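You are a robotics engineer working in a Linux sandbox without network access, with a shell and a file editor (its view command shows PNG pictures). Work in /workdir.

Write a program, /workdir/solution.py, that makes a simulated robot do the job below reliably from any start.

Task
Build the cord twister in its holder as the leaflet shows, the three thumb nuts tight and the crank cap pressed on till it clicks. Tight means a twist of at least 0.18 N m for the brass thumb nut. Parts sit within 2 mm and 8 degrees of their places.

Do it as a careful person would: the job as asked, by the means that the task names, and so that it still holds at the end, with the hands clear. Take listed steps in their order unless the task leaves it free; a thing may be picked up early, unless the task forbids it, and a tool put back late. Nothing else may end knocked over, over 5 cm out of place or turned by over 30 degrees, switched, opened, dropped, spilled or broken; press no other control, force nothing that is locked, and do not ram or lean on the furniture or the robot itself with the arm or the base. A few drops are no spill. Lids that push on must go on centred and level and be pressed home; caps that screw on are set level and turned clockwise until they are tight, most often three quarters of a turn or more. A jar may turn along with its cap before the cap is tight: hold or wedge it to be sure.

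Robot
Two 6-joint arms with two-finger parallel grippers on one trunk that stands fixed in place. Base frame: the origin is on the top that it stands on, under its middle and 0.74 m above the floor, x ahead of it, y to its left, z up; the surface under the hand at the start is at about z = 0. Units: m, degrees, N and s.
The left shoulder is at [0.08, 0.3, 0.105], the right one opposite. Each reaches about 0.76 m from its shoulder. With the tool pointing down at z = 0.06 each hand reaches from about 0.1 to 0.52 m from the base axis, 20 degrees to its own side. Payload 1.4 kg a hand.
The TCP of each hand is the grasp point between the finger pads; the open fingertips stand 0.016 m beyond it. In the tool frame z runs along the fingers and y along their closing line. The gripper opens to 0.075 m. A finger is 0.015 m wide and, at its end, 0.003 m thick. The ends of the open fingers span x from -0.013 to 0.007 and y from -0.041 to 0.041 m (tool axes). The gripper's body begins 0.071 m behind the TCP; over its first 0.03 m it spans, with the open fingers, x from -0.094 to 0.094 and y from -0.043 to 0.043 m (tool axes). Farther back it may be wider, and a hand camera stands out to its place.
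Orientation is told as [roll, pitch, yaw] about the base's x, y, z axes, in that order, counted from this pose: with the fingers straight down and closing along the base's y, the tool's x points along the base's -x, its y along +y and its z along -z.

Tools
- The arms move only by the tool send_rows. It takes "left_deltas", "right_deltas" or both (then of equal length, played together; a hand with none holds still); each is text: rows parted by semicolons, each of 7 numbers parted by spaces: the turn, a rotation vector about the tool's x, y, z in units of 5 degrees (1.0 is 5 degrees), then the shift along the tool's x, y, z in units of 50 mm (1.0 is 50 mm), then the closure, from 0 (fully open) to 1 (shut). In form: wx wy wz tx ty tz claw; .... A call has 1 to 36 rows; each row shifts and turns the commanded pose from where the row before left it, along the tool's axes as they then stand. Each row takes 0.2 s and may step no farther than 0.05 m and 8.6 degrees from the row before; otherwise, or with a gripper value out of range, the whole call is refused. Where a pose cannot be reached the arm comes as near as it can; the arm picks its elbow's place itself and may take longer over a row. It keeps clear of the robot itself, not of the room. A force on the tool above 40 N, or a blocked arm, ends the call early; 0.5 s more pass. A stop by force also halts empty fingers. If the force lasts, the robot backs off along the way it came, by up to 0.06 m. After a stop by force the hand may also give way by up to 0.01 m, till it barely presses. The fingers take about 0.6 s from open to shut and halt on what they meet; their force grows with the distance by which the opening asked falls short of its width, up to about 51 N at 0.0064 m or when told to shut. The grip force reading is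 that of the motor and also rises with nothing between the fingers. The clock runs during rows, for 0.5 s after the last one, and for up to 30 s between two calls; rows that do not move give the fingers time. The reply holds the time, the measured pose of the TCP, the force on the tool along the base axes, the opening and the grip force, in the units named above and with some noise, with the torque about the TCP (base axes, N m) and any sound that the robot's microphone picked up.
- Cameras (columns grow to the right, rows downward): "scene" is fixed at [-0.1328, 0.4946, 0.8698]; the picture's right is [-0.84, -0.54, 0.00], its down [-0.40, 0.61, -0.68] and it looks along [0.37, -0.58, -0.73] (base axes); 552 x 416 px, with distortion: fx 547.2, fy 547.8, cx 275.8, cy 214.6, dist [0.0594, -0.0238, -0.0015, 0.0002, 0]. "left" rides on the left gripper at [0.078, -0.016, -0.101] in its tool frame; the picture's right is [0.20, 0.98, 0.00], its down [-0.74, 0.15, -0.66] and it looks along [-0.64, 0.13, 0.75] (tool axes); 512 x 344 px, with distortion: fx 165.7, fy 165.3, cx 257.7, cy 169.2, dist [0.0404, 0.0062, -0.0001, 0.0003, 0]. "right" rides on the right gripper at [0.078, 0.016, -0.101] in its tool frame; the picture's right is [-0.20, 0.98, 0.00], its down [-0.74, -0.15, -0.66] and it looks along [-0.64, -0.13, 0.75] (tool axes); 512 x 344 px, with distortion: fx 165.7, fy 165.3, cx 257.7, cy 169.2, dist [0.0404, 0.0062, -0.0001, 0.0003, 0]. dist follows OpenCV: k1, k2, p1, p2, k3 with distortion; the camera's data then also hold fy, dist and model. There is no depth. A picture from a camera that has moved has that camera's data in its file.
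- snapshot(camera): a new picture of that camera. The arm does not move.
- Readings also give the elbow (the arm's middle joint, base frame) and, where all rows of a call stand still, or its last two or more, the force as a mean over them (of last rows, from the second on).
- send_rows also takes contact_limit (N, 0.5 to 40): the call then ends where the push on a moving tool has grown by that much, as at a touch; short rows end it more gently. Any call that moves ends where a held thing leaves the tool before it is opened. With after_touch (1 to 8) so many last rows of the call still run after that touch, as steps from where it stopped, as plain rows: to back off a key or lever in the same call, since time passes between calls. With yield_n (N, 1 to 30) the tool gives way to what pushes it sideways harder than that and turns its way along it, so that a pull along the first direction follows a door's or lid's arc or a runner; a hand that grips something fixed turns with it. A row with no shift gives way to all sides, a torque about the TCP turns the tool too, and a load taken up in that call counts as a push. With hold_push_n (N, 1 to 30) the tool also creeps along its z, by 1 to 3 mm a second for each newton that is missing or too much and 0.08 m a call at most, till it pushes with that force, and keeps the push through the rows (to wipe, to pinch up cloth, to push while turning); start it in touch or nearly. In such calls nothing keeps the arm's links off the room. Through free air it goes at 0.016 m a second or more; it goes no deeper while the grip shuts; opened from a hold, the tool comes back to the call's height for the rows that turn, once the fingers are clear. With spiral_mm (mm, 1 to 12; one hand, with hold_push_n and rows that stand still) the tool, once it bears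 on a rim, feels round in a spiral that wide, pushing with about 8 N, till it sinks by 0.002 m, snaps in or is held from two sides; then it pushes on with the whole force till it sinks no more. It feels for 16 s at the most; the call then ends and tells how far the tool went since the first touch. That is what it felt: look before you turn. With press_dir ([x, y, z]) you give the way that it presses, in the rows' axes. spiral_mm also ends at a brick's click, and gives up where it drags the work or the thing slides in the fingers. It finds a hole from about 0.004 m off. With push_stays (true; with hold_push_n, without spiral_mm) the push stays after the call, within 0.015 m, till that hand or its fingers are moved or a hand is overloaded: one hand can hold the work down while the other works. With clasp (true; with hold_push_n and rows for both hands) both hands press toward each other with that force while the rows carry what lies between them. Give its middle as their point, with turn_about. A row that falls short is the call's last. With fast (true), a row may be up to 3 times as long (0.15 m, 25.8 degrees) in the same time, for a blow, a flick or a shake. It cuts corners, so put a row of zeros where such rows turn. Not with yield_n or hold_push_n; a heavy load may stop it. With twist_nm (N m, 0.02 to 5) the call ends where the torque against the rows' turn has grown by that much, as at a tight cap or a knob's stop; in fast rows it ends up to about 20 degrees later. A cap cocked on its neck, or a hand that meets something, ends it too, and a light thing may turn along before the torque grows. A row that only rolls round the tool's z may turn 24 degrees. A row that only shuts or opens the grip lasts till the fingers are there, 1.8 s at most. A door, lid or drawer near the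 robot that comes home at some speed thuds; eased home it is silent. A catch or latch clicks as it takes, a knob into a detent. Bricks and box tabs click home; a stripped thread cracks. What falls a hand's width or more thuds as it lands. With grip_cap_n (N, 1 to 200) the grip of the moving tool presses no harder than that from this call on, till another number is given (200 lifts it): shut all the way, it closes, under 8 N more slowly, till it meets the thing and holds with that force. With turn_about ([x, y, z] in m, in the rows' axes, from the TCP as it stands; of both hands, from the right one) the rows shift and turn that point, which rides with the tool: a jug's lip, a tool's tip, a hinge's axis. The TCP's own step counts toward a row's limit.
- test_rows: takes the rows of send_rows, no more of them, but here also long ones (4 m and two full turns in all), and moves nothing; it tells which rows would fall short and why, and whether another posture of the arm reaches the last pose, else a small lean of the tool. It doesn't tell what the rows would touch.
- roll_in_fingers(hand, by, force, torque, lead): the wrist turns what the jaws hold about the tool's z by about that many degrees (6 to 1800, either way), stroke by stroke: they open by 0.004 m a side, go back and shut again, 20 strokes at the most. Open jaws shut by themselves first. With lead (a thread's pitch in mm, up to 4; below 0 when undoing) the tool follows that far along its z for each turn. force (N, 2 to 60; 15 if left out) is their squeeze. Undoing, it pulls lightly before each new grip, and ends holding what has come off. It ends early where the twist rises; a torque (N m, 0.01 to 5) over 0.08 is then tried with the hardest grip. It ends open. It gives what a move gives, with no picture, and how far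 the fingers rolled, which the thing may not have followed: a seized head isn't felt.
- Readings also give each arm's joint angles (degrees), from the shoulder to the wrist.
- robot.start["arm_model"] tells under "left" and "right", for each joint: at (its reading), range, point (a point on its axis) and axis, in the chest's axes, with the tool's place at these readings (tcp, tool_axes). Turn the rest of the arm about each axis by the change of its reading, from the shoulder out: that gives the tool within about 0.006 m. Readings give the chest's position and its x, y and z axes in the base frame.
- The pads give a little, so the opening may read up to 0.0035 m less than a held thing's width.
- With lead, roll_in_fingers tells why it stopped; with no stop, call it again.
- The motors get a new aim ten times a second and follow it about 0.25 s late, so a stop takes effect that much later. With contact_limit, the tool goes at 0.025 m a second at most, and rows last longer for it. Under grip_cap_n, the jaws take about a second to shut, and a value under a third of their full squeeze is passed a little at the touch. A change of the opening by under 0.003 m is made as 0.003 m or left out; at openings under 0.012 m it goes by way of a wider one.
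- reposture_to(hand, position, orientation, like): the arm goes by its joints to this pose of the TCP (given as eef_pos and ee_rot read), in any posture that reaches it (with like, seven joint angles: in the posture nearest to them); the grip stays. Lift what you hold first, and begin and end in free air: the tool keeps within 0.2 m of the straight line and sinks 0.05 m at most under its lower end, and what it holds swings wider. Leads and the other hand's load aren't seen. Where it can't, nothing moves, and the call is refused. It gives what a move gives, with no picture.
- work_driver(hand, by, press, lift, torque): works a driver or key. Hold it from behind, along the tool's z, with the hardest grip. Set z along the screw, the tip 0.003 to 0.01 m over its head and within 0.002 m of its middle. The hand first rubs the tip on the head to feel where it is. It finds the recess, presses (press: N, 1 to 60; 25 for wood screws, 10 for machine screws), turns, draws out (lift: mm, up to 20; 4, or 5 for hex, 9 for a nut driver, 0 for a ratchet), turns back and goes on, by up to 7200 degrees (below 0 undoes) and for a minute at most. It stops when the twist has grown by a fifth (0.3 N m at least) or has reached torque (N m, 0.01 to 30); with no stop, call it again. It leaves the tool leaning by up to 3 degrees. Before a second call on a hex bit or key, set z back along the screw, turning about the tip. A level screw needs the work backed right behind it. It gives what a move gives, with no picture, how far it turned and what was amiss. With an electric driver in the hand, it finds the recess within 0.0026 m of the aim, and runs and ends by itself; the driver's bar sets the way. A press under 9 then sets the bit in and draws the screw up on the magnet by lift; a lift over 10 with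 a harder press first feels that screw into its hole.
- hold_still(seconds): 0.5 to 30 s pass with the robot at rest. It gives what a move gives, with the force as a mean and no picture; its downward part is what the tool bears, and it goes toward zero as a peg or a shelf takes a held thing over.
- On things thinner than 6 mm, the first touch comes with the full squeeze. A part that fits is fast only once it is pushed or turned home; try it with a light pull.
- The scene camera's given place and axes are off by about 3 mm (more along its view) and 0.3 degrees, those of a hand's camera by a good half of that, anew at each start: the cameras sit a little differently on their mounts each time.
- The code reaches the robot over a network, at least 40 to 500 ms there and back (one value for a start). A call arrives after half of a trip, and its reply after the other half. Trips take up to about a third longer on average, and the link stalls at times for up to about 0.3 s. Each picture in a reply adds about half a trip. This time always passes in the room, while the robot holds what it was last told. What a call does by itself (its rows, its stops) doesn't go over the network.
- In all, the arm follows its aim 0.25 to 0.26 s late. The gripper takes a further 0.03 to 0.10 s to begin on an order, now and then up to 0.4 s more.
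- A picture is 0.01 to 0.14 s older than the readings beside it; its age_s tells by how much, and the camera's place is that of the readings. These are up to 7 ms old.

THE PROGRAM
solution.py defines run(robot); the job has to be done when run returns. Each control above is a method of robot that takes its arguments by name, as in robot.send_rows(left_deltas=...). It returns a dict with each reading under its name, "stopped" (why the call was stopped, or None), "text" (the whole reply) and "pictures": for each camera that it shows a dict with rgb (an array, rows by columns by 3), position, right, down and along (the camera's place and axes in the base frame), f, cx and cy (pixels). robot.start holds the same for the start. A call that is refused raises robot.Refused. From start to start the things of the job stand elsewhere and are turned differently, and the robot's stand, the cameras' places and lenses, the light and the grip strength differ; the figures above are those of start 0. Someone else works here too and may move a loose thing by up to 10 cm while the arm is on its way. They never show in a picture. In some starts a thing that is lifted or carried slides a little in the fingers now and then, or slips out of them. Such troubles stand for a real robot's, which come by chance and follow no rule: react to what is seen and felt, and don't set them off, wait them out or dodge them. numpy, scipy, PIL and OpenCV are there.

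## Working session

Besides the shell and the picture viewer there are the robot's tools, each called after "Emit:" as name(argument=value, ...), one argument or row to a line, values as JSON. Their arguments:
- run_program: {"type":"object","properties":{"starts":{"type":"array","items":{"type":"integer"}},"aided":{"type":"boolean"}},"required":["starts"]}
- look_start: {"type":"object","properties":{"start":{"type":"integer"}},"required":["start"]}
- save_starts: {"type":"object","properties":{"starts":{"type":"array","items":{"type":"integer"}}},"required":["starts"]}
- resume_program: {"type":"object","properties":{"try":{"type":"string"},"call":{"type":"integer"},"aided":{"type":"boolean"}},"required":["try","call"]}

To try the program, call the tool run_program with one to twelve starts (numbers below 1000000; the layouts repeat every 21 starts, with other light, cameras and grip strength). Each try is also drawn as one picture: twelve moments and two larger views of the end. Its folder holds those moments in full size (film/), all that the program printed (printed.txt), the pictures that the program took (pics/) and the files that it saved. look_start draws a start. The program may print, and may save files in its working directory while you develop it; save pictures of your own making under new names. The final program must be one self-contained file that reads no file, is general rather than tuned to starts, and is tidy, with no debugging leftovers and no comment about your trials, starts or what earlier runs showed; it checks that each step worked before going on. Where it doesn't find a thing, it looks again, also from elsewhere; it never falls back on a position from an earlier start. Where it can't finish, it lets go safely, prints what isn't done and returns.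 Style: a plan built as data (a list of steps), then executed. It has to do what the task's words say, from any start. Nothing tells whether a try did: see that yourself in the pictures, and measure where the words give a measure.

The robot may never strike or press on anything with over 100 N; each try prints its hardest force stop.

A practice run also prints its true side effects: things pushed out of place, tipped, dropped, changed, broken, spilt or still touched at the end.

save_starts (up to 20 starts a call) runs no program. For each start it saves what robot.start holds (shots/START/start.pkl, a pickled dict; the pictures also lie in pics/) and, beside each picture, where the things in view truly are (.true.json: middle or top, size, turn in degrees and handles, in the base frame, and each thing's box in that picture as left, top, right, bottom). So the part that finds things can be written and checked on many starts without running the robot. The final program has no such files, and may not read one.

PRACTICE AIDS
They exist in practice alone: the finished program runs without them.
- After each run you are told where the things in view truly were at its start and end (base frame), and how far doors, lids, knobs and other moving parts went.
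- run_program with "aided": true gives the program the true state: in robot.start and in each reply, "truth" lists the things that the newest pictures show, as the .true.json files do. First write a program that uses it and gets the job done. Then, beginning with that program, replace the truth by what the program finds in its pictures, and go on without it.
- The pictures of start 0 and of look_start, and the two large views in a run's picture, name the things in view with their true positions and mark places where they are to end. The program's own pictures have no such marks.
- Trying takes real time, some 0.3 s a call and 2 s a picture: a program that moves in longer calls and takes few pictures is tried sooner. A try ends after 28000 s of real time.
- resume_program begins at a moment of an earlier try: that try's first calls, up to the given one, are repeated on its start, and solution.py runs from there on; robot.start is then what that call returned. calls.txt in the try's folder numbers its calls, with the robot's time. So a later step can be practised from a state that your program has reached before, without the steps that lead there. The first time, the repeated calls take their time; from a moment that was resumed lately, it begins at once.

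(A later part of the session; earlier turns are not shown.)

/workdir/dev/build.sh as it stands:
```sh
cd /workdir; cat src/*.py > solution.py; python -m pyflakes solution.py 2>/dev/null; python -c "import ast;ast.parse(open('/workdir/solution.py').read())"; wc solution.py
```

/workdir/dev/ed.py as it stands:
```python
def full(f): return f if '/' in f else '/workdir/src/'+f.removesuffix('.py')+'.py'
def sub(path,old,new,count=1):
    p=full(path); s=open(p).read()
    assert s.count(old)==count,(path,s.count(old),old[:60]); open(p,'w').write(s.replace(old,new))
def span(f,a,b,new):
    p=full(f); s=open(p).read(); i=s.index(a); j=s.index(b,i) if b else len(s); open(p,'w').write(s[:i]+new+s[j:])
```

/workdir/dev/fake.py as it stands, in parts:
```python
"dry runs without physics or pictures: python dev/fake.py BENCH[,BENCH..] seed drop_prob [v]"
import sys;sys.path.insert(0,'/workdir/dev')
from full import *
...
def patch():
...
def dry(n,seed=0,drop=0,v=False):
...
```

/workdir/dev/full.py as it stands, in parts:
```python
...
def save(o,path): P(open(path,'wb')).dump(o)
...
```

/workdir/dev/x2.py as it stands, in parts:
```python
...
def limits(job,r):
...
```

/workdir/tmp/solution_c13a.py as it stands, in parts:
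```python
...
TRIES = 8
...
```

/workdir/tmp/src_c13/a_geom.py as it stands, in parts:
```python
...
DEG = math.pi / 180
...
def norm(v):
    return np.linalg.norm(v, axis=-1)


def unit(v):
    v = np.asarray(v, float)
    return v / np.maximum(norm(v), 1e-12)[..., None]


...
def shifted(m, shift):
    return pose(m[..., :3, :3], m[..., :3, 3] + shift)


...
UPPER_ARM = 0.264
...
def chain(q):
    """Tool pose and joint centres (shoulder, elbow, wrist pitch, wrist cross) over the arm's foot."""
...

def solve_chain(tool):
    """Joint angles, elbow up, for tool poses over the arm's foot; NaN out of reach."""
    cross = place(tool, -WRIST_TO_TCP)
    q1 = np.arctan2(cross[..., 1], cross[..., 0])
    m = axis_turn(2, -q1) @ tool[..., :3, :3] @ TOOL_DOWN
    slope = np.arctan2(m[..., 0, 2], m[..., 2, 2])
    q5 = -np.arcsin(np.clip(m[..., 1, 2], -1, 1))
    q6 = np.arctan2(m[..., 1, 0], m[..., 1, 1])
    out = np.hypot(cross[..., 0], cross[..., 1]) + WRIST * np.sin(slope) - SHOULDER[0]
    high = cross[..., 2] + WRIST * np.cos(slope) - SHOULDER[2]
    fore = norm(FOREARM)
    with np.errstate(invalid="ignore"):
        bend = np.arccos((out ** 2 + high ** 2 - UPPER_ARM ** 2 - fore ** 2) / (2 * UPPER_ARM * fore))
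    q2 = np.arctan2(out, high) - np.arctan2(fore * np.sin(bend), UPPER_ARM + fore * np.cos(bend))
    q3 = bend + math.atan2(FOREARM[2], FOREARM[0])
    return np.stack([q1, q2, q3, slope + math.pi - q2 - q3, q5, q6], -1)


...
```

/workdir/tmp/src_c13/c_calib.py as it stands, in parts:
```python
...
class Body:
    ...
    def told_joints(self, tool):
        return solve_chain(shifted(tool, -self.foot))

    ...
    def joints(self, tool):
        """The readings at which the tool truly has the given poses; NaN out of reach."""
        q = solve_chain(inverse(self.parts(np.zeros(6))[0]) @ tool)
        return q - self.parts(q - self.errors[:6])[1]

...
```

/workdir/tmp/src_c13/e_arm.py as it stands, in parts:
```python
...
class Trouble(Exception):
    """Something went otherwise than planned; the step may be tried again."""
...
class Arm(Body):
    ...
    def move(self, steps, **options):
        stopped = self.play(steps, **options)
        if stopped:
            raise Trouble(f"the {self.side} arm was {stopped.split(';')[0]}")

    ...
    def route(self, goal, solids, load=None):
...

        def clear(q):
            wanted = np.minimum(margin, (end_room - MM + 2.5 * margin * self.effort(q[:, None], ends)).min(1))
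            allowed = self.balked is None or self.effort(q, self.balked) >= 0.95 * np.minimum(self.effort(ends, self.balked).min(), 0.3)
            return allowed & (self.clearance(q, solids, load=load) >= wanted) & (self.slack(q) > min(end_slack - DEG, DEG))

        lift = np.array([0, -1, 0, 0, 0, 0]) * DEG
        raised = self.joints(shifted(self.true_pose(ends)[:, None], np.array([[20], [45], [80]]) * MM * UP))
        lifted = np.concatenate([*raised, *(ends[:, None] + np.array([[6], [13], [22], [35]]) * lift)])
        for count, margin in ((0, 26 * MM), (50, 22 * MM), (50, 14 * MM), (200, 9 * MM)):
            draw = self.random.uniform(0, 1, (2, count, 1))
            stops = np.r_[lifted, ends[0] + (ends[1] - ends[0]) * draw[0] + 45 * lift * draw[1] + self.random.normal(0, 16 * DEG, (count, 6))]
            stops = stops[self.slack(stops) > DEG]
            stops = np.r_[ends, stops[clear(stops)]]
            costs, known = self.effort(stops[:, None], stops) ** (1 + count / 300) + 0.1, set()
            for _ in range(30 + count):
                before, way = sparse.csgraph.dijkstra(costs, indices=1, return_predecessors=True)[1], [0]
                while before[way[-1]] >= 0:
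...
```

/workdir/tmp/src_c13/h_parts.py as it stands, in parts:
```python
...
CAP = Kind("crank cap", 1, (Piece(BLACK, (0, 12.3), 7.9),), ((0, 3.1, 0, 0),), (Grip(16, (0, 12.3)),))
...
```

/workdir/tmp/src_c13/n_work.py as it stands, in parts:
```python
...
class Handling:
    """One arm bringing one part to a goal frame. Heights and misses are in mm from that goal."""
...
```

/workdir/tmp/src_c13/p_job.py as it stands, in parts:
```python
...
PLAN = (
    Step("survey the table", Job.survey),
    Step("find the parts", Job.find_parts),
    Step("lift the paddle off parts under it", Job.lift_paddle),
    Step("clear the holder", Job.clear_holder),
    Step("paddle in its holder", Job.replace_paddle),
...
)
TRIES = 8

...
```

```bash
cd /workdir; sed -n 1,158p src/h_parts.py
```

```text
# ---------------------------------------------------------------- the parts

BRASS, BLACK, CREAM, RED, GREEN, BROWN, WOOD, STEEL = range(8)
HOLE = -2


@dataclass(frozen=True)
class Piece:
    """A cylinder or, without a radius, a box of one colour; mm in the part's frame, z up as built."""

    colour: int
    z: tuple
    radius: float = 0
    x: tuple = (0, 0)
    y: tuple = (0, 0)
    teeth: int = 0

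    def solid(self, frame):
        return block(frame, self.x, self.y, self.z, self.radius)

    @property
    def span(self):
        return self.radius + min(np.ptp(self.x), np.ptp(self.y)) / 2

    @property
    def bulk(self):
        """The piece as it looks: a gear's outline lies within its tips."""
        return replace(self, radius=self.radius - 1.5) if self.teeth else self

    def edges(self, spacing):
        if self.radius:
            count = max(12, round(2 * math.pi * self.radius / spacing))
            return joined([circle(self.radius * MM, count, np.array([self.x[0], self.y[0], z]) * MM) for z in self.z])
        ring = [(self.x[i], self.y[j]) for i, j in ((0, 0), (1, 0), (1, 1), (0, 1), (0, 0))]
        lines = [[(*xy, z) for xy in ring] for z in self.z] + [[(*xy, z) for z in self.z] for xy in ring[1:]]
        return joined([polyline(np.array(line) * MM, spacing * MM) for line in lines])

    def flanks(self, eye):
        """The two straight lines that bound a cylinder as seen from an eye."""
        middle = np.array([self.x[0], self.y[0], 0]) * MM
        way = eye - middle
        angles = math.atan2(way[1], way[0]) + np.array([-1, 1]) * math.acos(min(1, self.radius * MM / norm(way[:2])))
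        heights = np.arange(self.z[0] + 1, self.z[1] - 0.5, 2.0) * MM
        points = (middle + self.radius * MM * heading(angles)[:, None] + heights[:, None] * UP).reshape(-1, 3)
        return points, 0 * points + UP


@dataclass(frozen=True)
class Grip:
    """An upright stretch of a part that fingers can pinch (mm); a flat one only along the part's y."""

    width: float
    z: tuple
    x: float = 0
    flat: bool = False
    dislike: float = 0
    lean: float = None


@dataclass(eq=False)
class Kind:
    """A kind of part: its pieces, its holes as (z, radius, x, y) on the end faces, and where to hold it."""

    name: str
    count: int
    pieces: tuple
    holes: tuple = ()
    grips: tuple = ()
    rests: tuple = (0, 90, 180)
    leans: tuple = (25, 50, 130)
    either_way_up: bool = False
    round: bool = True

    def __post_init__(self):
        self.height = max(piece.z[1] for piece in self.pieces) * MM
        self.stem = min(piece.z[1] for piece in self.pieces) * MM
        self.middle = self.height / 2 * UP
        self.colours = np.array([piece.colour for piece in self.pieces])
        self.lead = self.pieces[0]
        own = [piece for piece in self.pieces if piece.colour == self.lead.colour]
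        self.heart = np.average([np.mean([piece.x, piece.y, piece.z], 1) for piece in own], 0,
                                [piece.span * np.ptp(piece.z) for piece in own]) * MM
        self.girth = norm(joined([piece.edges(2) for piece in own])[0] - self.heart).max() * 1.1 + 3 * MM
        self.bulk = np.array([piece.bulk.solid(WORLD) for piece in self.pieces])
        self.rims = joined([piece.bulk.edges(2 + piece.span / 16) for piece in self.pieces])
        self.mouths = [circle(radius * MM, 12, np.array([x, y, z]) * MM) for z, radius, x, y in self.holes]
        levels = [replace(piece, z=(z, z)) for piece in self.pieces for z in np.linspace(*piece.z, 2 + int(np.ptp(piece.z) / 6))]
        self.points = np.unique(np.concatenate([level.edges(3 + level.span / 16)[0] for level in levels]), axis=0)
        self.size = norm(self.points - self.middle).max()

    def solids(self, frame):
        return [piece.solid(frame) for piece in self.pieces]

    def colour_along(self, eye, points):
        """The colour met on the way from an eye through points, all in the part's frame; -1 past the part."""
        hits = first_hits(self.bulk, eye, points)
        return np.where(np.isfinite(hits.min(1)), self.colours[hits.argmin(1)], -1)

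    def outline(self, eye):
        """The edges in sight of an eye: points, tangents, and the colours to their left and right."""
        points, tangents = joined([self.rims] + [piece.bulk.flanks(eye) for piece in self.pieces if piece.radius])
        seen = in_sight(self.bulk, eye, points)
        points, tangents = points[seen], tangents[seen]
        aside = 0.4 * MM * unit(np.cross(points - eye, tangents))
        sides = self.colour_along(eye, np.concatenate([points - aside, points + aside])).reshape(2, -1).T
        edges = [(points, tangents, sides)]
        for points, tangents in self.mouths:
            upward = points[0, 2] > 0
            if unit(eye - points[0])[2] * (1 if upward else -1) > 0.35:
                seen = in_sight(self.bulk, eye, points)
                edges.append((points[seen], tangents[seen] * (-1 if upward else 1), np.tile((self.colours[0], HOLE), (seen.sum(), 1))))
        return joined(edges)


BUSH = Kind("brass bush", 3, (Piece(BRASS, (8, 16.5), 8.3), Piece(BRASS, (0, 8), 5.6)),
            ((16.5, 3.2, 0, 0), (0, 3.2, 0, 0)), (Grip(17, (8, 16.5)),), (0, 71, 90, 180), (35, 130))
PINION = Kind("pinion spindle", 3, (Piece(CREAM, (36, 45.5), 14, teeth=12), Piece(CREAM, (45.5, 54.7), 6.6), Piece(STEEL, (0, 36), 2.8)),
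              (), (Grip(28, (36, 45.5)), Grip(13.5, (45.5, 54.7), dislike=1.8)), (73, 90, 180), (0, 40, 115))
DRIVE = Kind("drive gear", 1, (Piece(RED, (17, 26.3), 26, teeth=24), Piece(RED, (26.3, 36), 7.3), Piece(RED, (8, 17), 7.3),
                               Piece(STEEL, (0, 8), 4), Piece(STEEL, (36, 59), 4.9), Piece(STEEL, (59, 70), 4.2), Piece(STEEL, (70, 80), 2.9)),
             (), (Grip(10, (36, 59)),), (37,), (0, 110))
SPACER = Kind("spacer", 3, (Piece(BLACK, (0, 27.8), 6.8),), ((27.8, 3.3, 0, 0), (0, 3.3, 0, 0)), (Grip(14, (8, 28)),), (0, 90, 180), (35, 65), either_way_up=True)
COVER = Kind("gear cover", 1, (Piece(GREEN, (0, 5), 64), Piece(GREEN, (5, 19), 10.8)),
             ((19, 5.2, 0, 0), *((5, 3.4, *at) for at in STUDS)), (Grip(22, (5, 19), lean=-7.5),), (0,), (), round=False)
NUT = Kind("brass thumb nut", 3, (Piece(BRASS, (4, 14), 12.7), Piece(BRASS, (0, 4), 6.8)),
           ((14, 3.2, 0, 0), (0, 3.2, 0, 0)), (Grip(26, (4, 14)),))
CRANK = Kind("crank", 1, (Piece(BROWN, (12, 39.5), 7.5, (47, 47)), Piece(STEEL, (0, 12), x=(-9, 55.8), y=(-8.8, 8.8))), ((12, 4, 0, 0),),
             (Grip(18, (0, 12), 14, flat=True), Grip(18, (0, 12), 24, flat=True, dislike=0.3), Grip(15, (14, 39), 47, dislike=6)), (0,), (18, -18), round=False)
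CAP = Kind("crank cap", 1, (Piece(BLACK, (0, 12.3), 7.9),), ((0, 3.1, 0, 0),), (Grip(16, (0, 12.3)),))
RACK = Kind("rack", 1, (Piece(WOOD, (0, 4), x=(-120, 145), y=(115, 275)), Piece(WOOD, (0, 14), x=(-120, -65), y=(115, 275)),
                        Piece(WOOD, (0, 44), x=(-10, 40), y=(115, 275)), Piece(WOOD, (0, 14), x=(88, 132), y=(173, 217))))
TRAY = Kind("tray", 1, (Piece(WOOD, (0, 8), x=(-120, 165), y=(-275, -115)), *(Piece(WOOD, (8, 20), 2.5, (-45, -45), (y, y)) for y in (-140, -195, -250))))
PADDLE = Kind("paddle", 1, (Piece(WOOD, (50, DECK), DECK_RADIUS), Piece(WOOD, (50, DECK), x=(-130, -60), y=(-15, 15)),
                            *(Piece(STEEL, (DECK, 106), 3, (x, x), (y, y)) for x, y in STUDS)),
              tuple((DECK, radius, *at) for at, radius in DECK_HOLES), (Grip(30, (50, DECK), -84, flat=True),), (0,), (), round=False)
KINDS = (BUSH, PINION, DRIVE, SPACER, COVER, NUT, CRANK, CAP)


@dataclass(eq=False)
class Part:
    kind: Kind
    frame: np.ndarray
    score: float = 1.0
    seated: bool = False
    inspected: bool = False
    confirmed: bool = False
    turns: float = 0.0
    relays: int = 0

    @property
    def solids(self):
        return self.kind.solids(self.frame)

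    @property
    def heart(self):
        return place(self.frame, self.kind.heart)
```

```bash
cd /workdir; python3 - <<'E'
from PIL import Image, ImageDraw
d='runs/049_start142/pics/'
n=['426_left','432_left','441_left','447_left','612_right','620_right','657_right','705_right','740_right','748_right','750_right','755_right','774_right','782_right','848_right','850_right']
im=Image.new('RGB',(1280,1280))
for k,f in enumerate(n):
    t=Image.open(d+f+'.png').crop((176,50,336,210)).resize((320,320),Image.LANCZOS); ImageDraw.Draw(t).text((3,3),f,fill=(255,0,255)); im.paste(t,((k%4)*320,(k//4)*320))
im.save('tmp/e.png')
E
```

```text
(no output)
```

View /workdir/tmp/e.png

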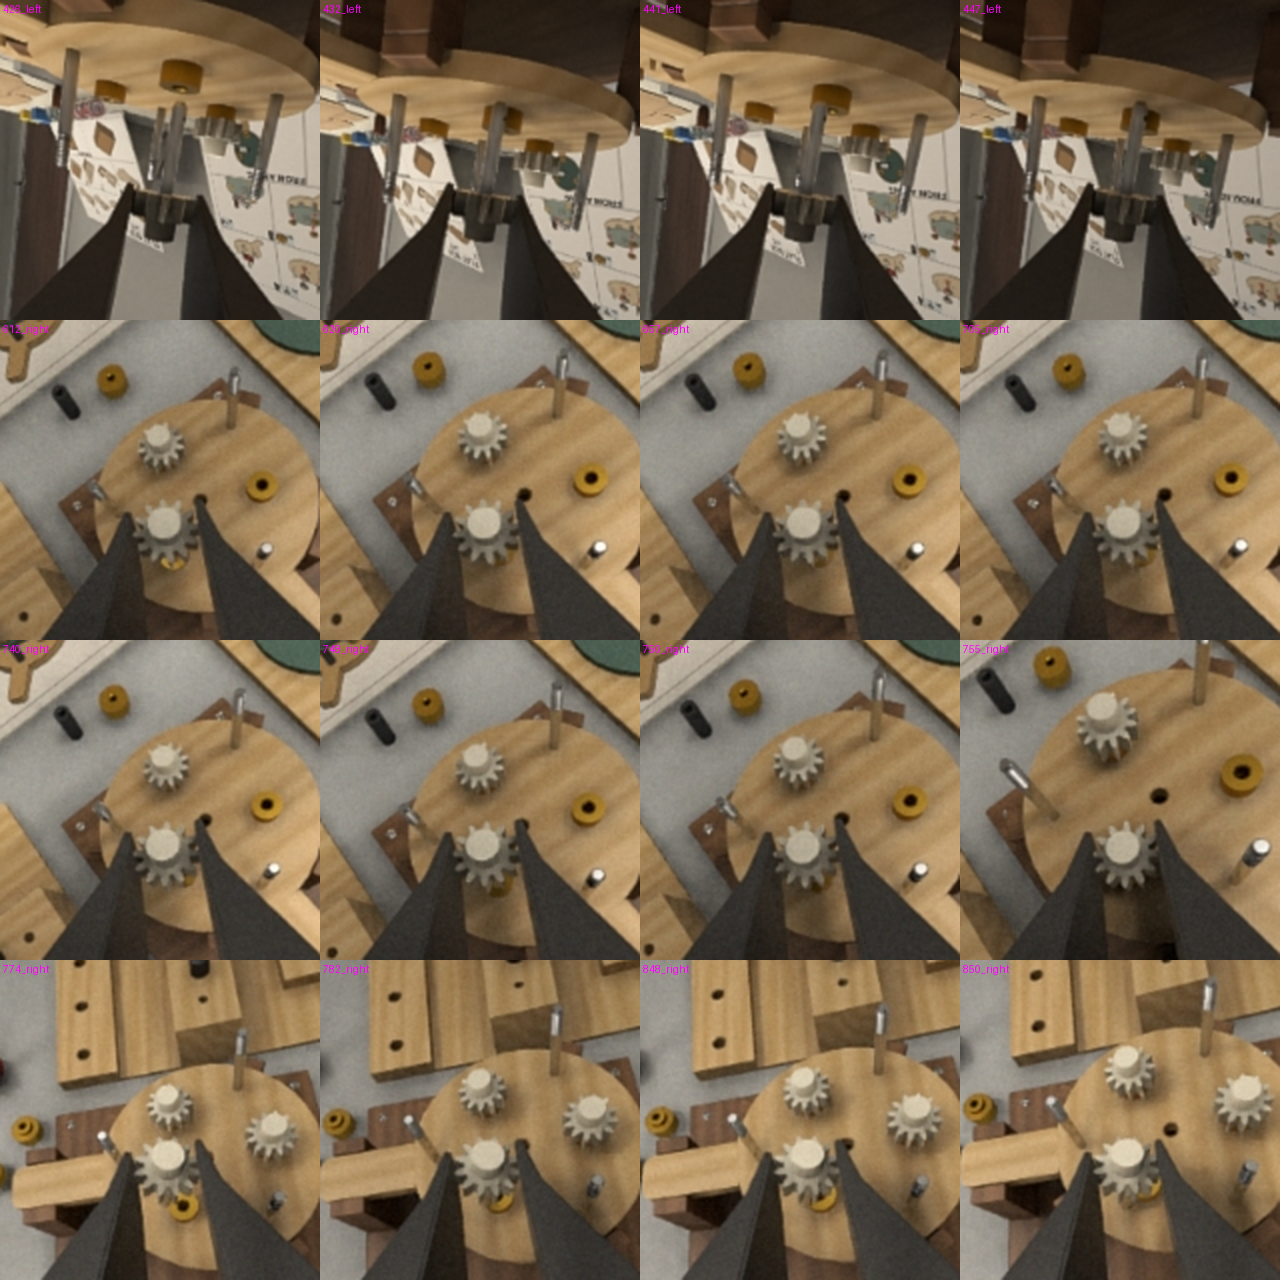

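```bash
cd /workdir; python3 - <<'E'
import glob,re
for f in sorted(glob.glob('runs/04[5-7]_*/out.txt')):
    L=open(f).read().split('\n'); on=False; cur=None
    for i,l in enumerate(L):
        if 'STEP' in l: on='pinion' in l
        if not on: continue
        if 'PLAN' in l: plan=re.sub(r'.*PLAN pinion\[.*?\] ','',l)[:70]
        if 'measure' in l and 'HOME' in ' '.join(L[max(0,i-3):i]):
            n=0
            for m in L[i+1:]:
                if 'miss' in m: n+=1
                elif 'stir' in m: continue
                else: break
            print(f[5:17].replace('_start','.'),re.sub(r'\s+',' ',plan.split(' to ')[0]),'|',re.sub(r'\s+',' ',l.split('measure')[1]).replace('[ ','[').split(' off')[0],'|',re.sub(r'\s+',' ',l.split(' T')[-1])[:-3] if ' T' in l else '','n',n,m.split()[2][:7])
E
```

```text
045.101 t71 s0.79 left c1.4 g28 o42 [25. -0. 46.] leans 34 37 |  [-0.4 0.3 0.5 -0.2 -1.5 0.1] sd [0.8 0.2 0.3] | [ 1.7 0.6 -0.8] t2 n 15 confirm
045.101 t72 s0.76 left c2.1 g28 o42 [42. -0. 29.] leans 5 67 |  [0.3 0.2 -1.8 -0. 3.6 0.1] sd [1.6 0.7 0.2] | [-0.2 0.3 -0.5] t1 n 13 confirm
045.101 t74 s0.75 right c0.6 g28 o42 [-32. -0. 37.] leans 21 52 |  [1.1 -0.2 1.1 0.1 1.7 0.1] sd [0.7 1.5 1.5] | [-0.7 -0.5 2.2] t1 n 4 confirm
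045.85/ t88 s0.75 left c3.5 g13.5 o27 [-43. -0. 45.] leans 36 52 |  [1.4 -0. 0.3 0. 0.4 0. ] sd [1.3 2. 1.6] | [ 0.8 -0.3 1.8] t1 n 4 confirm
045.85/ t73 s0.74 left c2.1 g28 o42 [42. -0. 29.] leans 5 67 |  [2.6 0.2 -4.5 -0.1 7.5 0.3] sd [1.7 0.7 0.3] | [-1.9 -0.4 -0.4] t1 n 0 TROUBLE
045.85/ t73 s0.74 left c2.1 g28 o42 [42. -0. 29.] leans 5 67 |  [-3. 0.6 6.4 -0.1 -9.2 0.5] sd [0.1 0.6 1.2] | [-1.2 -1.2 0.1] t64 n 0 laid
045.85/ t74 s0.79 right c1.2 g28 o42 [-39. -0. 35.] leans 14 59 |  [-0.5 -0.2 -0.4 0.1 -1. 0.1] sd [0.8 0.4 1.3] | [ 0.3 -0. 1.1] t3 n 4 confirm
045.85/ t73 s0.72 right c0.5 g28 o42 [-32. -0. 37.] leans 20 52 |  [2.4 -0.1 1.9 -0. 2.5 -0. ] sd [0.7 1.4 1.5] | [0.6 1.2 0.1] t2 n 8 confirm
045.88/ t72 s0.81 right c1.8 g28 o42 [32. -0. 41.] leans 27 45 |  [-0. 0.1 2.4 0. -2.6 -0. ] sd [0.9 0.2 0.4] | [ 0.6 -0.5 0.2] t0 n 6 confirm
045.88/ t73 s0.78 right c0.8 g28 o42 [-39. -0. 35.] leans 18 59 |  [-0.3 -0.1 0.8 0.1 0.5 0.1] sd [0.7 0.4 1.2] | [ 1.5 0. -0.1] t2 n 8 confirm
045.88/ t68 s0.66 right c0.3 g28 o42 [-36. -0. 37.] leans 16 52 |  [1.6 -0.3 0.2 0.1 1. 0.1] sd [0.7 1.6 1.5] | [1. 1.3 1.7] t2 n 4 confirm
045.89/ t72 s0.71 right c4.3 g13.5 o27 [-33. -0. 55.] leans 42 37 |  [0.8 -0. 0.2 -0. -0. -0. ] sd [2. 1.3 1.8] | [ 0.2 -0. 2.2] t1 n 4 confirm
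045.89/ t71 s0.84 right c0.4 g28 o42 [-36. -0. 37.] leans 19 52 |  [0. -0.3 0.4 0. 0.5 0. ] sd [1.4 0.9 1.5] | [1.2 0.2 1.8] t2 n 4 confirm
045.89/ t74 s0.66 right c0.6 g28 o42 [-32. -0. 37.] leans 22 52 |  [0.3 -0.2 0.8 0. 1.5 0. ] sd [0.7 1.5 1.5] | [0.8 0.4 1.4] t2 n 4 confirm
045.90/ t72 s0.82 left c1.3 g28 o42 [25. -0. 46.] leans 35 37 |  [-0.1 0.5 0.7 -0.5 -0.2 0.4] sd [0.8 0.2 0.3] | [ 2.4 0.8 -0.7] t1 n 7 confirm
045.90/ t72 s0.80 right c0.7 g28 o42 [-32. -0. 37.] leans 20 52 |  [1.7 -0.1 1.4 0. 1.9 0.1] sd [1.3 0.9 1.4] | [ 0.6 -1.3 1.4] t1 n 4 confirm
045.90/ t72 s0.73 right c0.5 g28 o42 [-32. -0. 37.] leans 20 52 |  [1.8 -0.2 0.8 0. 1.7 0. ] sd [0.7 1.5 1.5] | [-0.2 1.4 0.8] t1 n 5 confirm
045.93/ t72 s0.81 right c1.6 g28 o42 [25. -0. 46.] leans 35 37 |  [1. 0.1 -0.1 -0.1 0.9 0.1] sd [1. 0.2 0.4] | [ 1.2 0.9 -0.1] t1 n 4 confirm
045.93/ t89 s0.74 right c1.1 g28 o42 [-39. -0. 35.] leans 29 59 |  [0.1 -0.3 0.3 0.1 -0.1 0.3] sd [0.8 0.3 1.3] | [2.5 0.1 0.2] t1 n 5 confirm
045.93/ t72 s0.84 right c0.9 g28 o42 [-39. -0. 35.] leans 18 59 |  [-2.2 0.2 -1. -0.1 -2.2 -0.1] sd [0.4 0.7 1.2] | [-0.1 1.9 -1.2] t3 n 4 confirm
045.94/ t72 s0.81 left c2.0 g28 o42 [28. -0. 45.] leans 35 37 |  [2.2 -0.3 -0.3 0.3 2. -0.2] sd [0.5 0.7 0.4] | [0.3 0.5 0.3] t0 n 4 confirm
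045.94/ t2 s0.74 right c0.7 g28 o42 [-17. -0. 51.] leans 23 22 |  [-0.5 -0.1 0. -0. -1.4 -0. ] sd [0.9 1.3 1.5] | [ 1.8 -0.7 0.7] t2 n 4 confirm
045.94/ t69 s0.71 right c0.4 g28 o42 [-32. -0. 37.] leans 17 52 |  [1.6 -0. 1.5 -0. 2.1 -0. ] sd [0.7 1.5 1.5] | [0.8 1.5 0.8] t2 n 12 confirm
045.95/ t72 s0.81 right c1.9 g28 o42 [32. -0. 41.] leans 27 45 |  [-1.6 -0.4 2.7 0.2 -4.3 -0.2] sd [0.9 0.2 0.3] | [ 1.4 0.5 -1.3] t1 n 15 confirm
045.95/ t71 s0.72 left c2.1 g28 o42 [29. -0. 43.] leans 29 45 |  [1.1 0.5 -0.9 -0.6 1.5 0.6] sd [0.6 0.7 0.3] | [-0.7 -0.6 0.7] t2 n 6 confirm
045.95/ t72 s0.73 right c0.6 g28 o42 [-25. -0. 46.] leans 35 37 |  [1.4 -0.2 0.1 0. 1. 0. ] sd [0.7 1.8 1.6] | [-0.7 0.9 0.4] t1 n 6 confirm
045.96/ t90 s0.74 left c3.9 g13.5 o27 [-43. -0. 45.] leans 37 52 |  [1.5 -0. 0.2 -0. 0.2 -0. ] sd [1.3 2. 1.6] | [-1.3 -1.9 1.5] t2 n 4 confirm
045.96/ t69 s0.73 right c0.3 g28 o42 [-36. -0. 37.] leans 16 52 |  [0.8 0. 1. 0.1 0.7 0.1] sd [1.3 0.9 1.5] | [ 0.2 -1.1 1.8] t2 n 4 confirm
045.96/ t89 s0.80 right c1.0 g28 o42 [-32. -0. 39.] leans 37 52 |  [0. 0.2 0.8 0. 0.4 0. ] sd [0.7 1.6 1.5] | [-0.3 0.2 0.4] t2 n 7 confirm
045.97/ t72 s0.80 right c1.9 g28 o42 [29. -0. 43.] leans 27 45 |  [1. -0.5 0.4 0.5 1. -0.5] sd [0.8 0.2 0.3] | [ 2.1 -1. -0.4] t2 n 12 confirm
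045.97/ t70 s0.76 right c0.5 g28 o42 [-32. -0. 37.] leans 18 52 |  [0.2 -0.3 0.4 0.1 0.9 0.1] sd [1.3 0.9 1.5] | [1.4 0.2 0.5] t2 n 4 confirm
045.97/ t72 s0.78 right c0.5 g28 o42 [-29. -0. 43.] leans 27 45 |  [0.8 -0.2 -0.3 0.1 0.5 0.1] sd [0.7 1.4 1.6] | [-0.2 0.1 2.6] t2 n 4 confirm
047.105 t73 s0.79 left c3.5 g13.5 o27 [-43. -0. 45.] leans 20 52 |  [1.6 -0. 0.2 -0. 0.3 -0. ] sd [1.3 2. 1.6] | [-1.5 -1.4 2. ] t0 n 4 confirm
047.105 t72 s0.78 right c0.5 g28 o42 [-29. -0. 43.] leans 27 45 |  [0.8 0. 1. 0. 1. 0. ] sd [1.3 0.9 1.6] | [-0.5 -0.1 0.2] t1 n 4 confirm
047.105 t75 s0.76 right c0.5 g28 o42 [-36. -0. 37.] leans 22 52 |  [2. -0.1 1.9 -0. 2.8 -0. ] sd [0.7 1.5 1.5] | [-0.1 1.4 1.4] t1 n 9 confirm
047.107 t72 s0.80 left c2.9 g13.5 o27 [-43. -0. 45.] leans 24 52 |  [-1.4 0. -0.2 0. -0.2 0. ] sd [1.3 2. 1.6] | [-0. -0.2 0.1] t1 n 4 confirm
047.107 t85 s0.83 right c0.9 g28 o42 [-32. -0. 39.] leans 32 52 |  [2. -0.3 0.8 0.1 1. 0.1] sd [1.3 0.9 1.4] | [ 2.8 -1.2 -0.8] t3 n 9 confirm
047.107 t89 s0.68 right c2.6 g28 o42 [38. -0. 30.] leans 26 67 |  [2.4 0.6 -1.1 -0.3 3.2 0.6] sd [1.7 0.8 0.2] | [-0.2 -0.3 1.4] t1 n 7 confirm
047.108 t69 s0.73 right c1.9 g28 o42 [29. -0. 43.] leans 24 45 |  [-0. -0.5 0.1 0.4 -0.3 -0.4] sd [0.8 0.2 0.4] | [ 0.1 -0. -0.2] t2 n 4 confirm
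047.108 t73 s0.70 right c2.3 g28 o42 [39. -0. 35.] leans 18 59 |  [1.7 -0.5 -2.4 0.3 4.7 -0.5] sd [1.1 0.8 0.3] | [ 0.6 0. -0.1] t2 n 7 confirm
047.108 t71 s0.69 right c0.4 g28 o42 [-32. -0. 37.] leans 18 52 |  [1.7 -0.5 0.8 0.1 1.8 0.1] sd [0.9 1.3 1.4] | [0.3 0.3 0. ] t1 n 7 confirm
047.112 t73 s0.77 right c2.1 g28 o42 [29. -0. 43.] leans 28 45 |  [3. 0.5 -3.3 -0.2 4.2 0.2] sd [0.9 0.2 0.3] | [-1.8 0.3 -0.7] t1 n 4 confirm
047.112 t90 s0.76 right c1.0 g28 o42 [-32. -0. 39.] leans 37 52 |  [1.2 -0.3 1.1 0.1 1.8 0.1] sd [1.3 0.9 1.4] | [ 1.3 -0.2 0.7] t1 n 4 confirm
047.112 t73 s0.73 right c0.5 g28 o42 [-36. -0. 37.] leans 20 52 |  [1.5 -0.2 1.2 0. 1.8 0. ] sd [0.7 1.5 1.5] | [0.8 1.8 0.5] t1 n 8 confirm
047.113 t90 s0.78 left c3.9 g13.5 o27 [-43. -0. 45.] leans 37 52 |  [-1. -0. -0.2 -0. -0.3 -0. ] sd [1.3 2. 1.6] | [ 1.6 -0.2 1.8] t4 n 11 confirm
047.113 t70 s0.75 right c0.4 g28 o42 [-36. -0. 37.] leans 17 52 |  [-0.5 -0.1 -0.2 0. -0.4 0.1] sd [1.3 0.9 1.5] | [ 2.3 -1. 0.8] t4 n 15 confirm
047.113 t4 s0.68 right c0.2 g28 o42 [-25. -0. 46.] leans 41 37 |  [4. -0.5 1.7 0.1 3.2 0.1] sd [0.7 1.5 1.6] | [-1.1 0.2 0.4] t2 n 4 confirm
047.117 t89 s0.75 left c3.9 g13.5 o27 [-43. -0. 45.] leans 37 52 |  [2.3 -0. 0.3 0. 0.5 0. ] sd [1.3 1.9 1.6] | [-0.2 -0.5 1.6] t2 n 4 confirm
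047.117 t68 s0.67 right c0.3 g28 o42 [-36. -0. 37.] leans 16 52 |  [0.5 -0.5 0. 0.1 0.3 0.2] sd [1.3 0.9 1.5] | [ 1.2 -1. 1.3] t2 n 4 confirm
047.117 t72 s0.83 right c0.5 g28 o42 [-32. -0. 37.] leans 20 52 |  [1.7 -0.1 1.4 0. 2. 0.1] sd [0.7 1.5 1.5] | [-0.1 0.2 1.3] t1 n 5 confirm
047.119 t70 s0.77 left c1.9 g28 o42 [32. -0. 41.] leans 25 45 |  [1.5 -0.6 0.1 0.6 0.5 -0.6] sd [0.8 0.2 0.3] | [ 1. -0.1 -0.4] t3 n 5 confirm
047.119 t89 s0.70 right c4.5 g13.5 o27 [-43. -0. 45.] leans 37 52 |  [-1.9 -0. -0.4 -0. -0.4 -0. ] sd [1.9 1.3 1.7] | [1.5 2.8 2.6] t9 n 22 measure
047.119 t70 s0.81 right c0.5 g28 o42 [-32. -0. 37.] leans 18 52 |  [1. -0.1 0.3 0. 0.3 0. ] sd [0.7 1.5 1.5] | [ 0.1 2. -0.5] t6 n 22 measure
047.119 t72 s0.85 right c0.5 g28 o42 [-32. -0. 37.] leans 20 52 |  [1.7 -0.3 1.2 0.1 1.9 0.1] sd [0.7 1.5 1.5] | [-0.5 0.8 0.7] t1 n 5 confirm
047.120 t78 s0.74 right c2.4 g28 o42 [29. -0. 38.] leans 33 45 |  [-2.4 0. 2.8 0.1 -4.1 -0.1] sd [0.8 0.2 0.3] | [0.1 0.3 0.1] t2 n 11 confirm
047.120 t76 s0.71 right c0.6 g28 o42 [-32. -0. 37.] leans 24 52 |  [-0.7 -0.2 0.8 0.1 1.5 0.1] sd [1.3 0.9 1.5] | [0.5 0.6 0.8] t0 n 6 confirm
047.120 t72 s0.82 right c0.4 g28 o42 [-36. -0. 37.] leans 20 52 |  [1.4 -0.2 1. 0. 1.7 0. ] sd [0.7 1.5 1.5] | [0.8 1.5 2.7] t2 n 8 confirm
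047.121 t72 s0.74 right c1.7 g28 o42 [25. -0. 46.] leans 35 37 |  [-0.8 -0.3 2.5 0.2 -2.9 -0.1] sd [0.8 0.2 0.4] | [-0. -0.4 -0.4] t1 n 5 confirm
047.121 t90 s0.68 left c2.6 g28 o42 [35. -0. 34.] leans 33 59 |  [-0.4 -0.6 2.1 0.5 -2.2 -0.8] sd [0.6 1. 0.2] | [ 0.7 -0.9 -0.7] t2 n 8 confirm
047.121 t89 s0.66 right c3.9 g28 o36 [-39. -0. 35.] leans 33 59 |  [-2.7 0.8 -2.8 -0.4 -4.4 -0.7] sd [0.3 0.7 1.3] | [ 1.6 -0.3 -2. ] t1 n 0 TROUBLE
047.121 t89 s0.66 right c3.9 g28 o36 [-39. -0. 35.] leans 33 59 |  [1.7 -1. 2.2 0.3 4.6 0.5] sd [0.8 0.5 0.9] | [2.5 0.6 1.5] t69 n 0 laid
047.121 t72 s0.85 right c1.4 g28 o42 [-39. -0. 35.] leans 12 59 |  [-2.8 -0.2 -4.4 0.1 -6.8 0.2] sd [0.2 0.6 1.3] | [ 0.9 -0.6 -3. ] t1 n 0 TROUBLE
047.121 t72 s0.85 right c1.4 g28 o42 [-39. -0. 35.] leans 12 59 |  [2.2 -0. 4.3 -0.1 6. -0.2] sd [0.4 0.8 0.9] | [ 3.1 2.9 -1.8] t67 n 0 laid
047.121 t72 s0.83 right c0.4 g28 o42 [-36. -0. 37.] leans 19 52 |  [1.4 -0.1 1.1 0. 1.8 0. ] sd [0.7 1.6 1.5] | [ 0.8 0.6 -0.2] t2 n 5 confirm
047.123 t72 s0.79 left c3.2 g13.5 o27 [-43. -0. 45.] leans 24 52 |  [0.9 -0. 0.1 -0. 0.1 -0. ] sd [1.3 2. 1.6] | [-1. -0.8 3.9] t3 n 5 confirm
047.123 t73 s0.77 right c1.0 g28 o42 [-39. -0. 35.] leans 18 59 |  [-0.2 0.2 -0.2 -0.2 -0.5 -0.3] sd [0.8 0.4 1.3] | [ 0.6 -0.4 -0.6] t1 n 4 confirm
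047.123 t73 s0.74 right c0.7 g28 o42 [-32. -0. 39.] leans 24 52 |  [0.1 -0.3 0.2 -0. 0.8 -0. ] sd [0.7 1.5 1.5] | [-0.8 2.7 1.1] t5 n 22 measure
047.123 t73 s0.80 right c0.4 g28 o42 [-36. -0. 37.] leans 20 52 |  [2. -0.2 1.1 0. 1.8 0. ] sd [0.7 1.6 1.5] | [-0.1 1.6 2.1] t1 n 11 confirm
047.124 t72 s0.81 right c4.4 g13.5 o27 [-33. -0. 55.] leans 42 37 |  [-0.1 0.1 0.2 0. -0.1 0. ] sd [2. 1.3 1.8] | [ 0.7 -1.8 0. ] t2 n 4 confirm
047.124 t71 s0.81 right c0.5 g28 o42 [-32. -0. 37.] leans 18 52 |  [-0.6 -0.3 -0. 0. 0.2 0. ] sd [1.3 0.9 1.4] | [ 1.9 -0.6 0.1] t2 n 4 confirm
047.124 t72 s0.83 right c0.5 g28 o42 [-32. -0. 37.] leans 19 52 |  [-0.7 -0.2 -0.1 0. -0.3 0. ] sd [0.7 1.6 1.5] | [0.7 0. 0.4] t2 n 4 confirm
047.125 t73 s0.71 left c2.2 g28 o42 [29. -0. 41.] leans 28 45 |  [-1.7 1.2 4.1 -0.9 -4.9 0.9] sd [0.8 0.2 0.3] | [ 2.9 0.5 -0.9] t3 n 22 measure
047.125 t2 s0.83 right c-0.3 g28 o42 [ 5. -0. 49.] leans 5 7 |  [-0.2 -0.6 0.1 0. 1.1 -0. ] sd [0.5 0.5 0.8] | [ 1.1 -0.3 0.3] t2 n 4 confirm
047.125 t90 s0.69 left c2.1 g28 o42 [42. -0. 29.] leans 22 67 |  [1.5 -0.5 -1.9 0.2 4.1 -0.5] sd [1.5 0.7 0.2] | [-1. 0.2 -0.7] t2 n 6 confirm
047.125 t2 s0.65 right c1.2 g28 o42 [-25. -0. 46.] leans 40 37 |  [2. -0.5 0. 0. -0. 0. ] sd [0.7 1.5 1.6] | [ 1.2 -0.2 2.8] t2 n 5 confirm
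```

```bash
cd /workdir; python3 - <<'E'
import sys; sys.path.insert(0,'dev')
from ed import *
sub('a_geom','''def solve_chain(tool):
    """Joint angles, elbow up, for tool poses over the arm's foot; NaN out of reach."""''','''def solve_chain(tool, stretch=False):
    """Joint angles, elbow up, for tool poses over the arm's foot. Out of reach they are NaN or, with stretch, a straight arm's."""''')
sub('a_geom','''    with np.errstate(invalid="ignore"):
        bend = np.arccos((out ** 2 + high ** 2 - UPPER_ARM ** 2 - fore ** 2) / (2 * UPPER_ARM * fore))
''','''    straightness = (out ** 2 + high ** 2 - UPPER_ARM ** 2 - fore ** 2) / (2 * UPPER_ARM * fore)
    with np.errstate(invalid="ignore"):
        bend = np.arccos(np.minimum(straightness, 1) if stretch else straightness)
''')
sub('c_calib','return solve_chain(shifted(tool, -self.foot))','return solve_chain(shifted(tool, -self.foot), stretch=True)')
sub('e_arm','''        lifted = np.concatenate([*raised, *(ends[:, None] + np.array([[6], [13], [22], [35]]) * lift)])
''','''        eased = np.clip(ends, self.limits[:, 0] + 2 * DEG, self.limits[:, 1] - 2 * DEG)
        lifted = np.concatenate([*raised, *(eased[:, None] + np.array([[6], [13], [22], [35]]) * lift)])
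''')
sub('p_job','TRIES = 8','TRIES = 12')
E
cat > tmp/t140.py <<'E'
import sys;sys.path.insert(0,'/workdir/dev')
from fake import *
patch()
mode=sys.argv[1]; done=[0]
r0=Handling.reach
def reach(s):
    go=s.bench.go
    if s.kind is CAP and done[0]<3:
        def go2(arm,q,*a,**k):
            go(arm,q,*a,**k); print('cap pre-grasp',arm.side,arm.q/DEG,'cost',s.move.cost)
            if arm.q[2]<45*DEG:
                c=chain(arm.q)[1]; d=c[2]-c[0]; arm.read=shifted(arm.read,unit(d)*(0.5166-norm(d))); arm.q=arm.told_joints(arm.read); print('  stretched',arm.q/DEG)
        s.bench.go=go2; done[0]+=1
        try: r0(s) if mode=='a' else go2(s.arm,s.arm.joints(shifted(s.move.start@s.move.hand,s.move.way_in)))
        finally: del s.bench.go
        if mode=='b': raise Trouble('poked')
    else: r0(s)
Handling.reach=reach
dry('14',0,0)
E
(timeout 500 python3 tmp/t140.py a > tmp/a.txt 2>&1 &) ; timeout 500 python3 tmp/t140.py b; sleep 3; cat tmp/a.txt
```

```text
cap pre-grasp right [39.8 60.8 32.8 83.4 -5.3 98.4] cost 0.6556635418964012
  stretched [39.8 70.1 13.8 93.1 -5.3 98.4]
 596   943 TROUBLE crank cap: poked
cap pre-grasp right [32.3 63.  26.1 77.2 10.6 29.7] cost 0.8790303844311882
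  stretched [32.3 69.1 13.8 83.5 10.6 29.7]
 601   958 TROUBLE crank cap: poked
cap pre-grasp right [ 35.7  55.6  37.6  73.1 -17.  -60.7] cost 1.5361022811653946
  stretched [ 35.7  67.2  13.8  85.3 -17.  -60.7]
 606   970 TROUBLE crank cap: poked
== 14 0 True 16 t1010 cpu48 bu4 bu1 bu2 pi-0r pi2 pi-0r pi1 pi4 dr0 sp-0 sp0 sp-0 co1 nu-0 nu-0 nu-0 r120 r210 r210 cr0 ca1 ca1 ca2 ca2
cap pre-grasp right [39.8 60.8 32.8 83.4 -5.3 98.4] cost 0.6556635418964012
  stretched [39.8 70.1 13.8 93.1 -5.3 98.4]
== 14 0 True 16 t978 cpu43 bu4 bu1 bu2 pi-0r pi2 pi-0r pi1 pi4 dr0 sp-0 sp0 sp-0 co1 nu-0 nu-0 nu-0 r120 r210 r210 cr0 ca1
```

```bash
cd /workdir; sh dev/build.sh; cp solution.py tmp/solution_c14a.py; diff tmp/solution_c13a.py solution.py
```

```text
  2781  17398 142478 solution.py
157,158c157,158
< def solve_chain(tool):
<     """Joint angles, elbow up, for tool poses over the arm's foot; NaN out of reach."""
---
> def solve_chain(tool, stretch=False):
>     """Joint angles, elbow up, for tool poses over the arm's foot. Out of reach they are NaN or, with stretch, a straight arm's."""
167a168
>     straightness = (out ** 2 + high ** 2 - UPPER_ARM ** 2 - fore ** 2) / (2 * UPPER_ARM * fore)
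169c170
<         bend = np.arccos((out ** 2 + high ** 2 - UPPER_ARM ** 2 - fore ** 2) / (2 * UPPER_ARM * fore))
---
>         bend = np.arccos(np.minimum(straightness, 1) if stretch else straightness)
364c365
<         return solve_chain(shifted(tool, -self.foot))
---
>         return solve_chain(shifted(tool, -self.foot), stretch=True)
860c861,862
<         lifted = np.concatenate([*raised, *(ends[:, None] + np.array([[6], [13], [22], [35]]) * lift)])
---
>         eased = np.clip(ends, self.limits[:, 0] + 2 * DEG, self.limits[:, 1] - 2 * DEG)
>         lifted = np.concatenate([*raised, *(eased[:, None] + np.array([[6], [13], [22], [35]]) * lift)])
2757c2759
< TRIES = 8
---
> TRIES = 12
```

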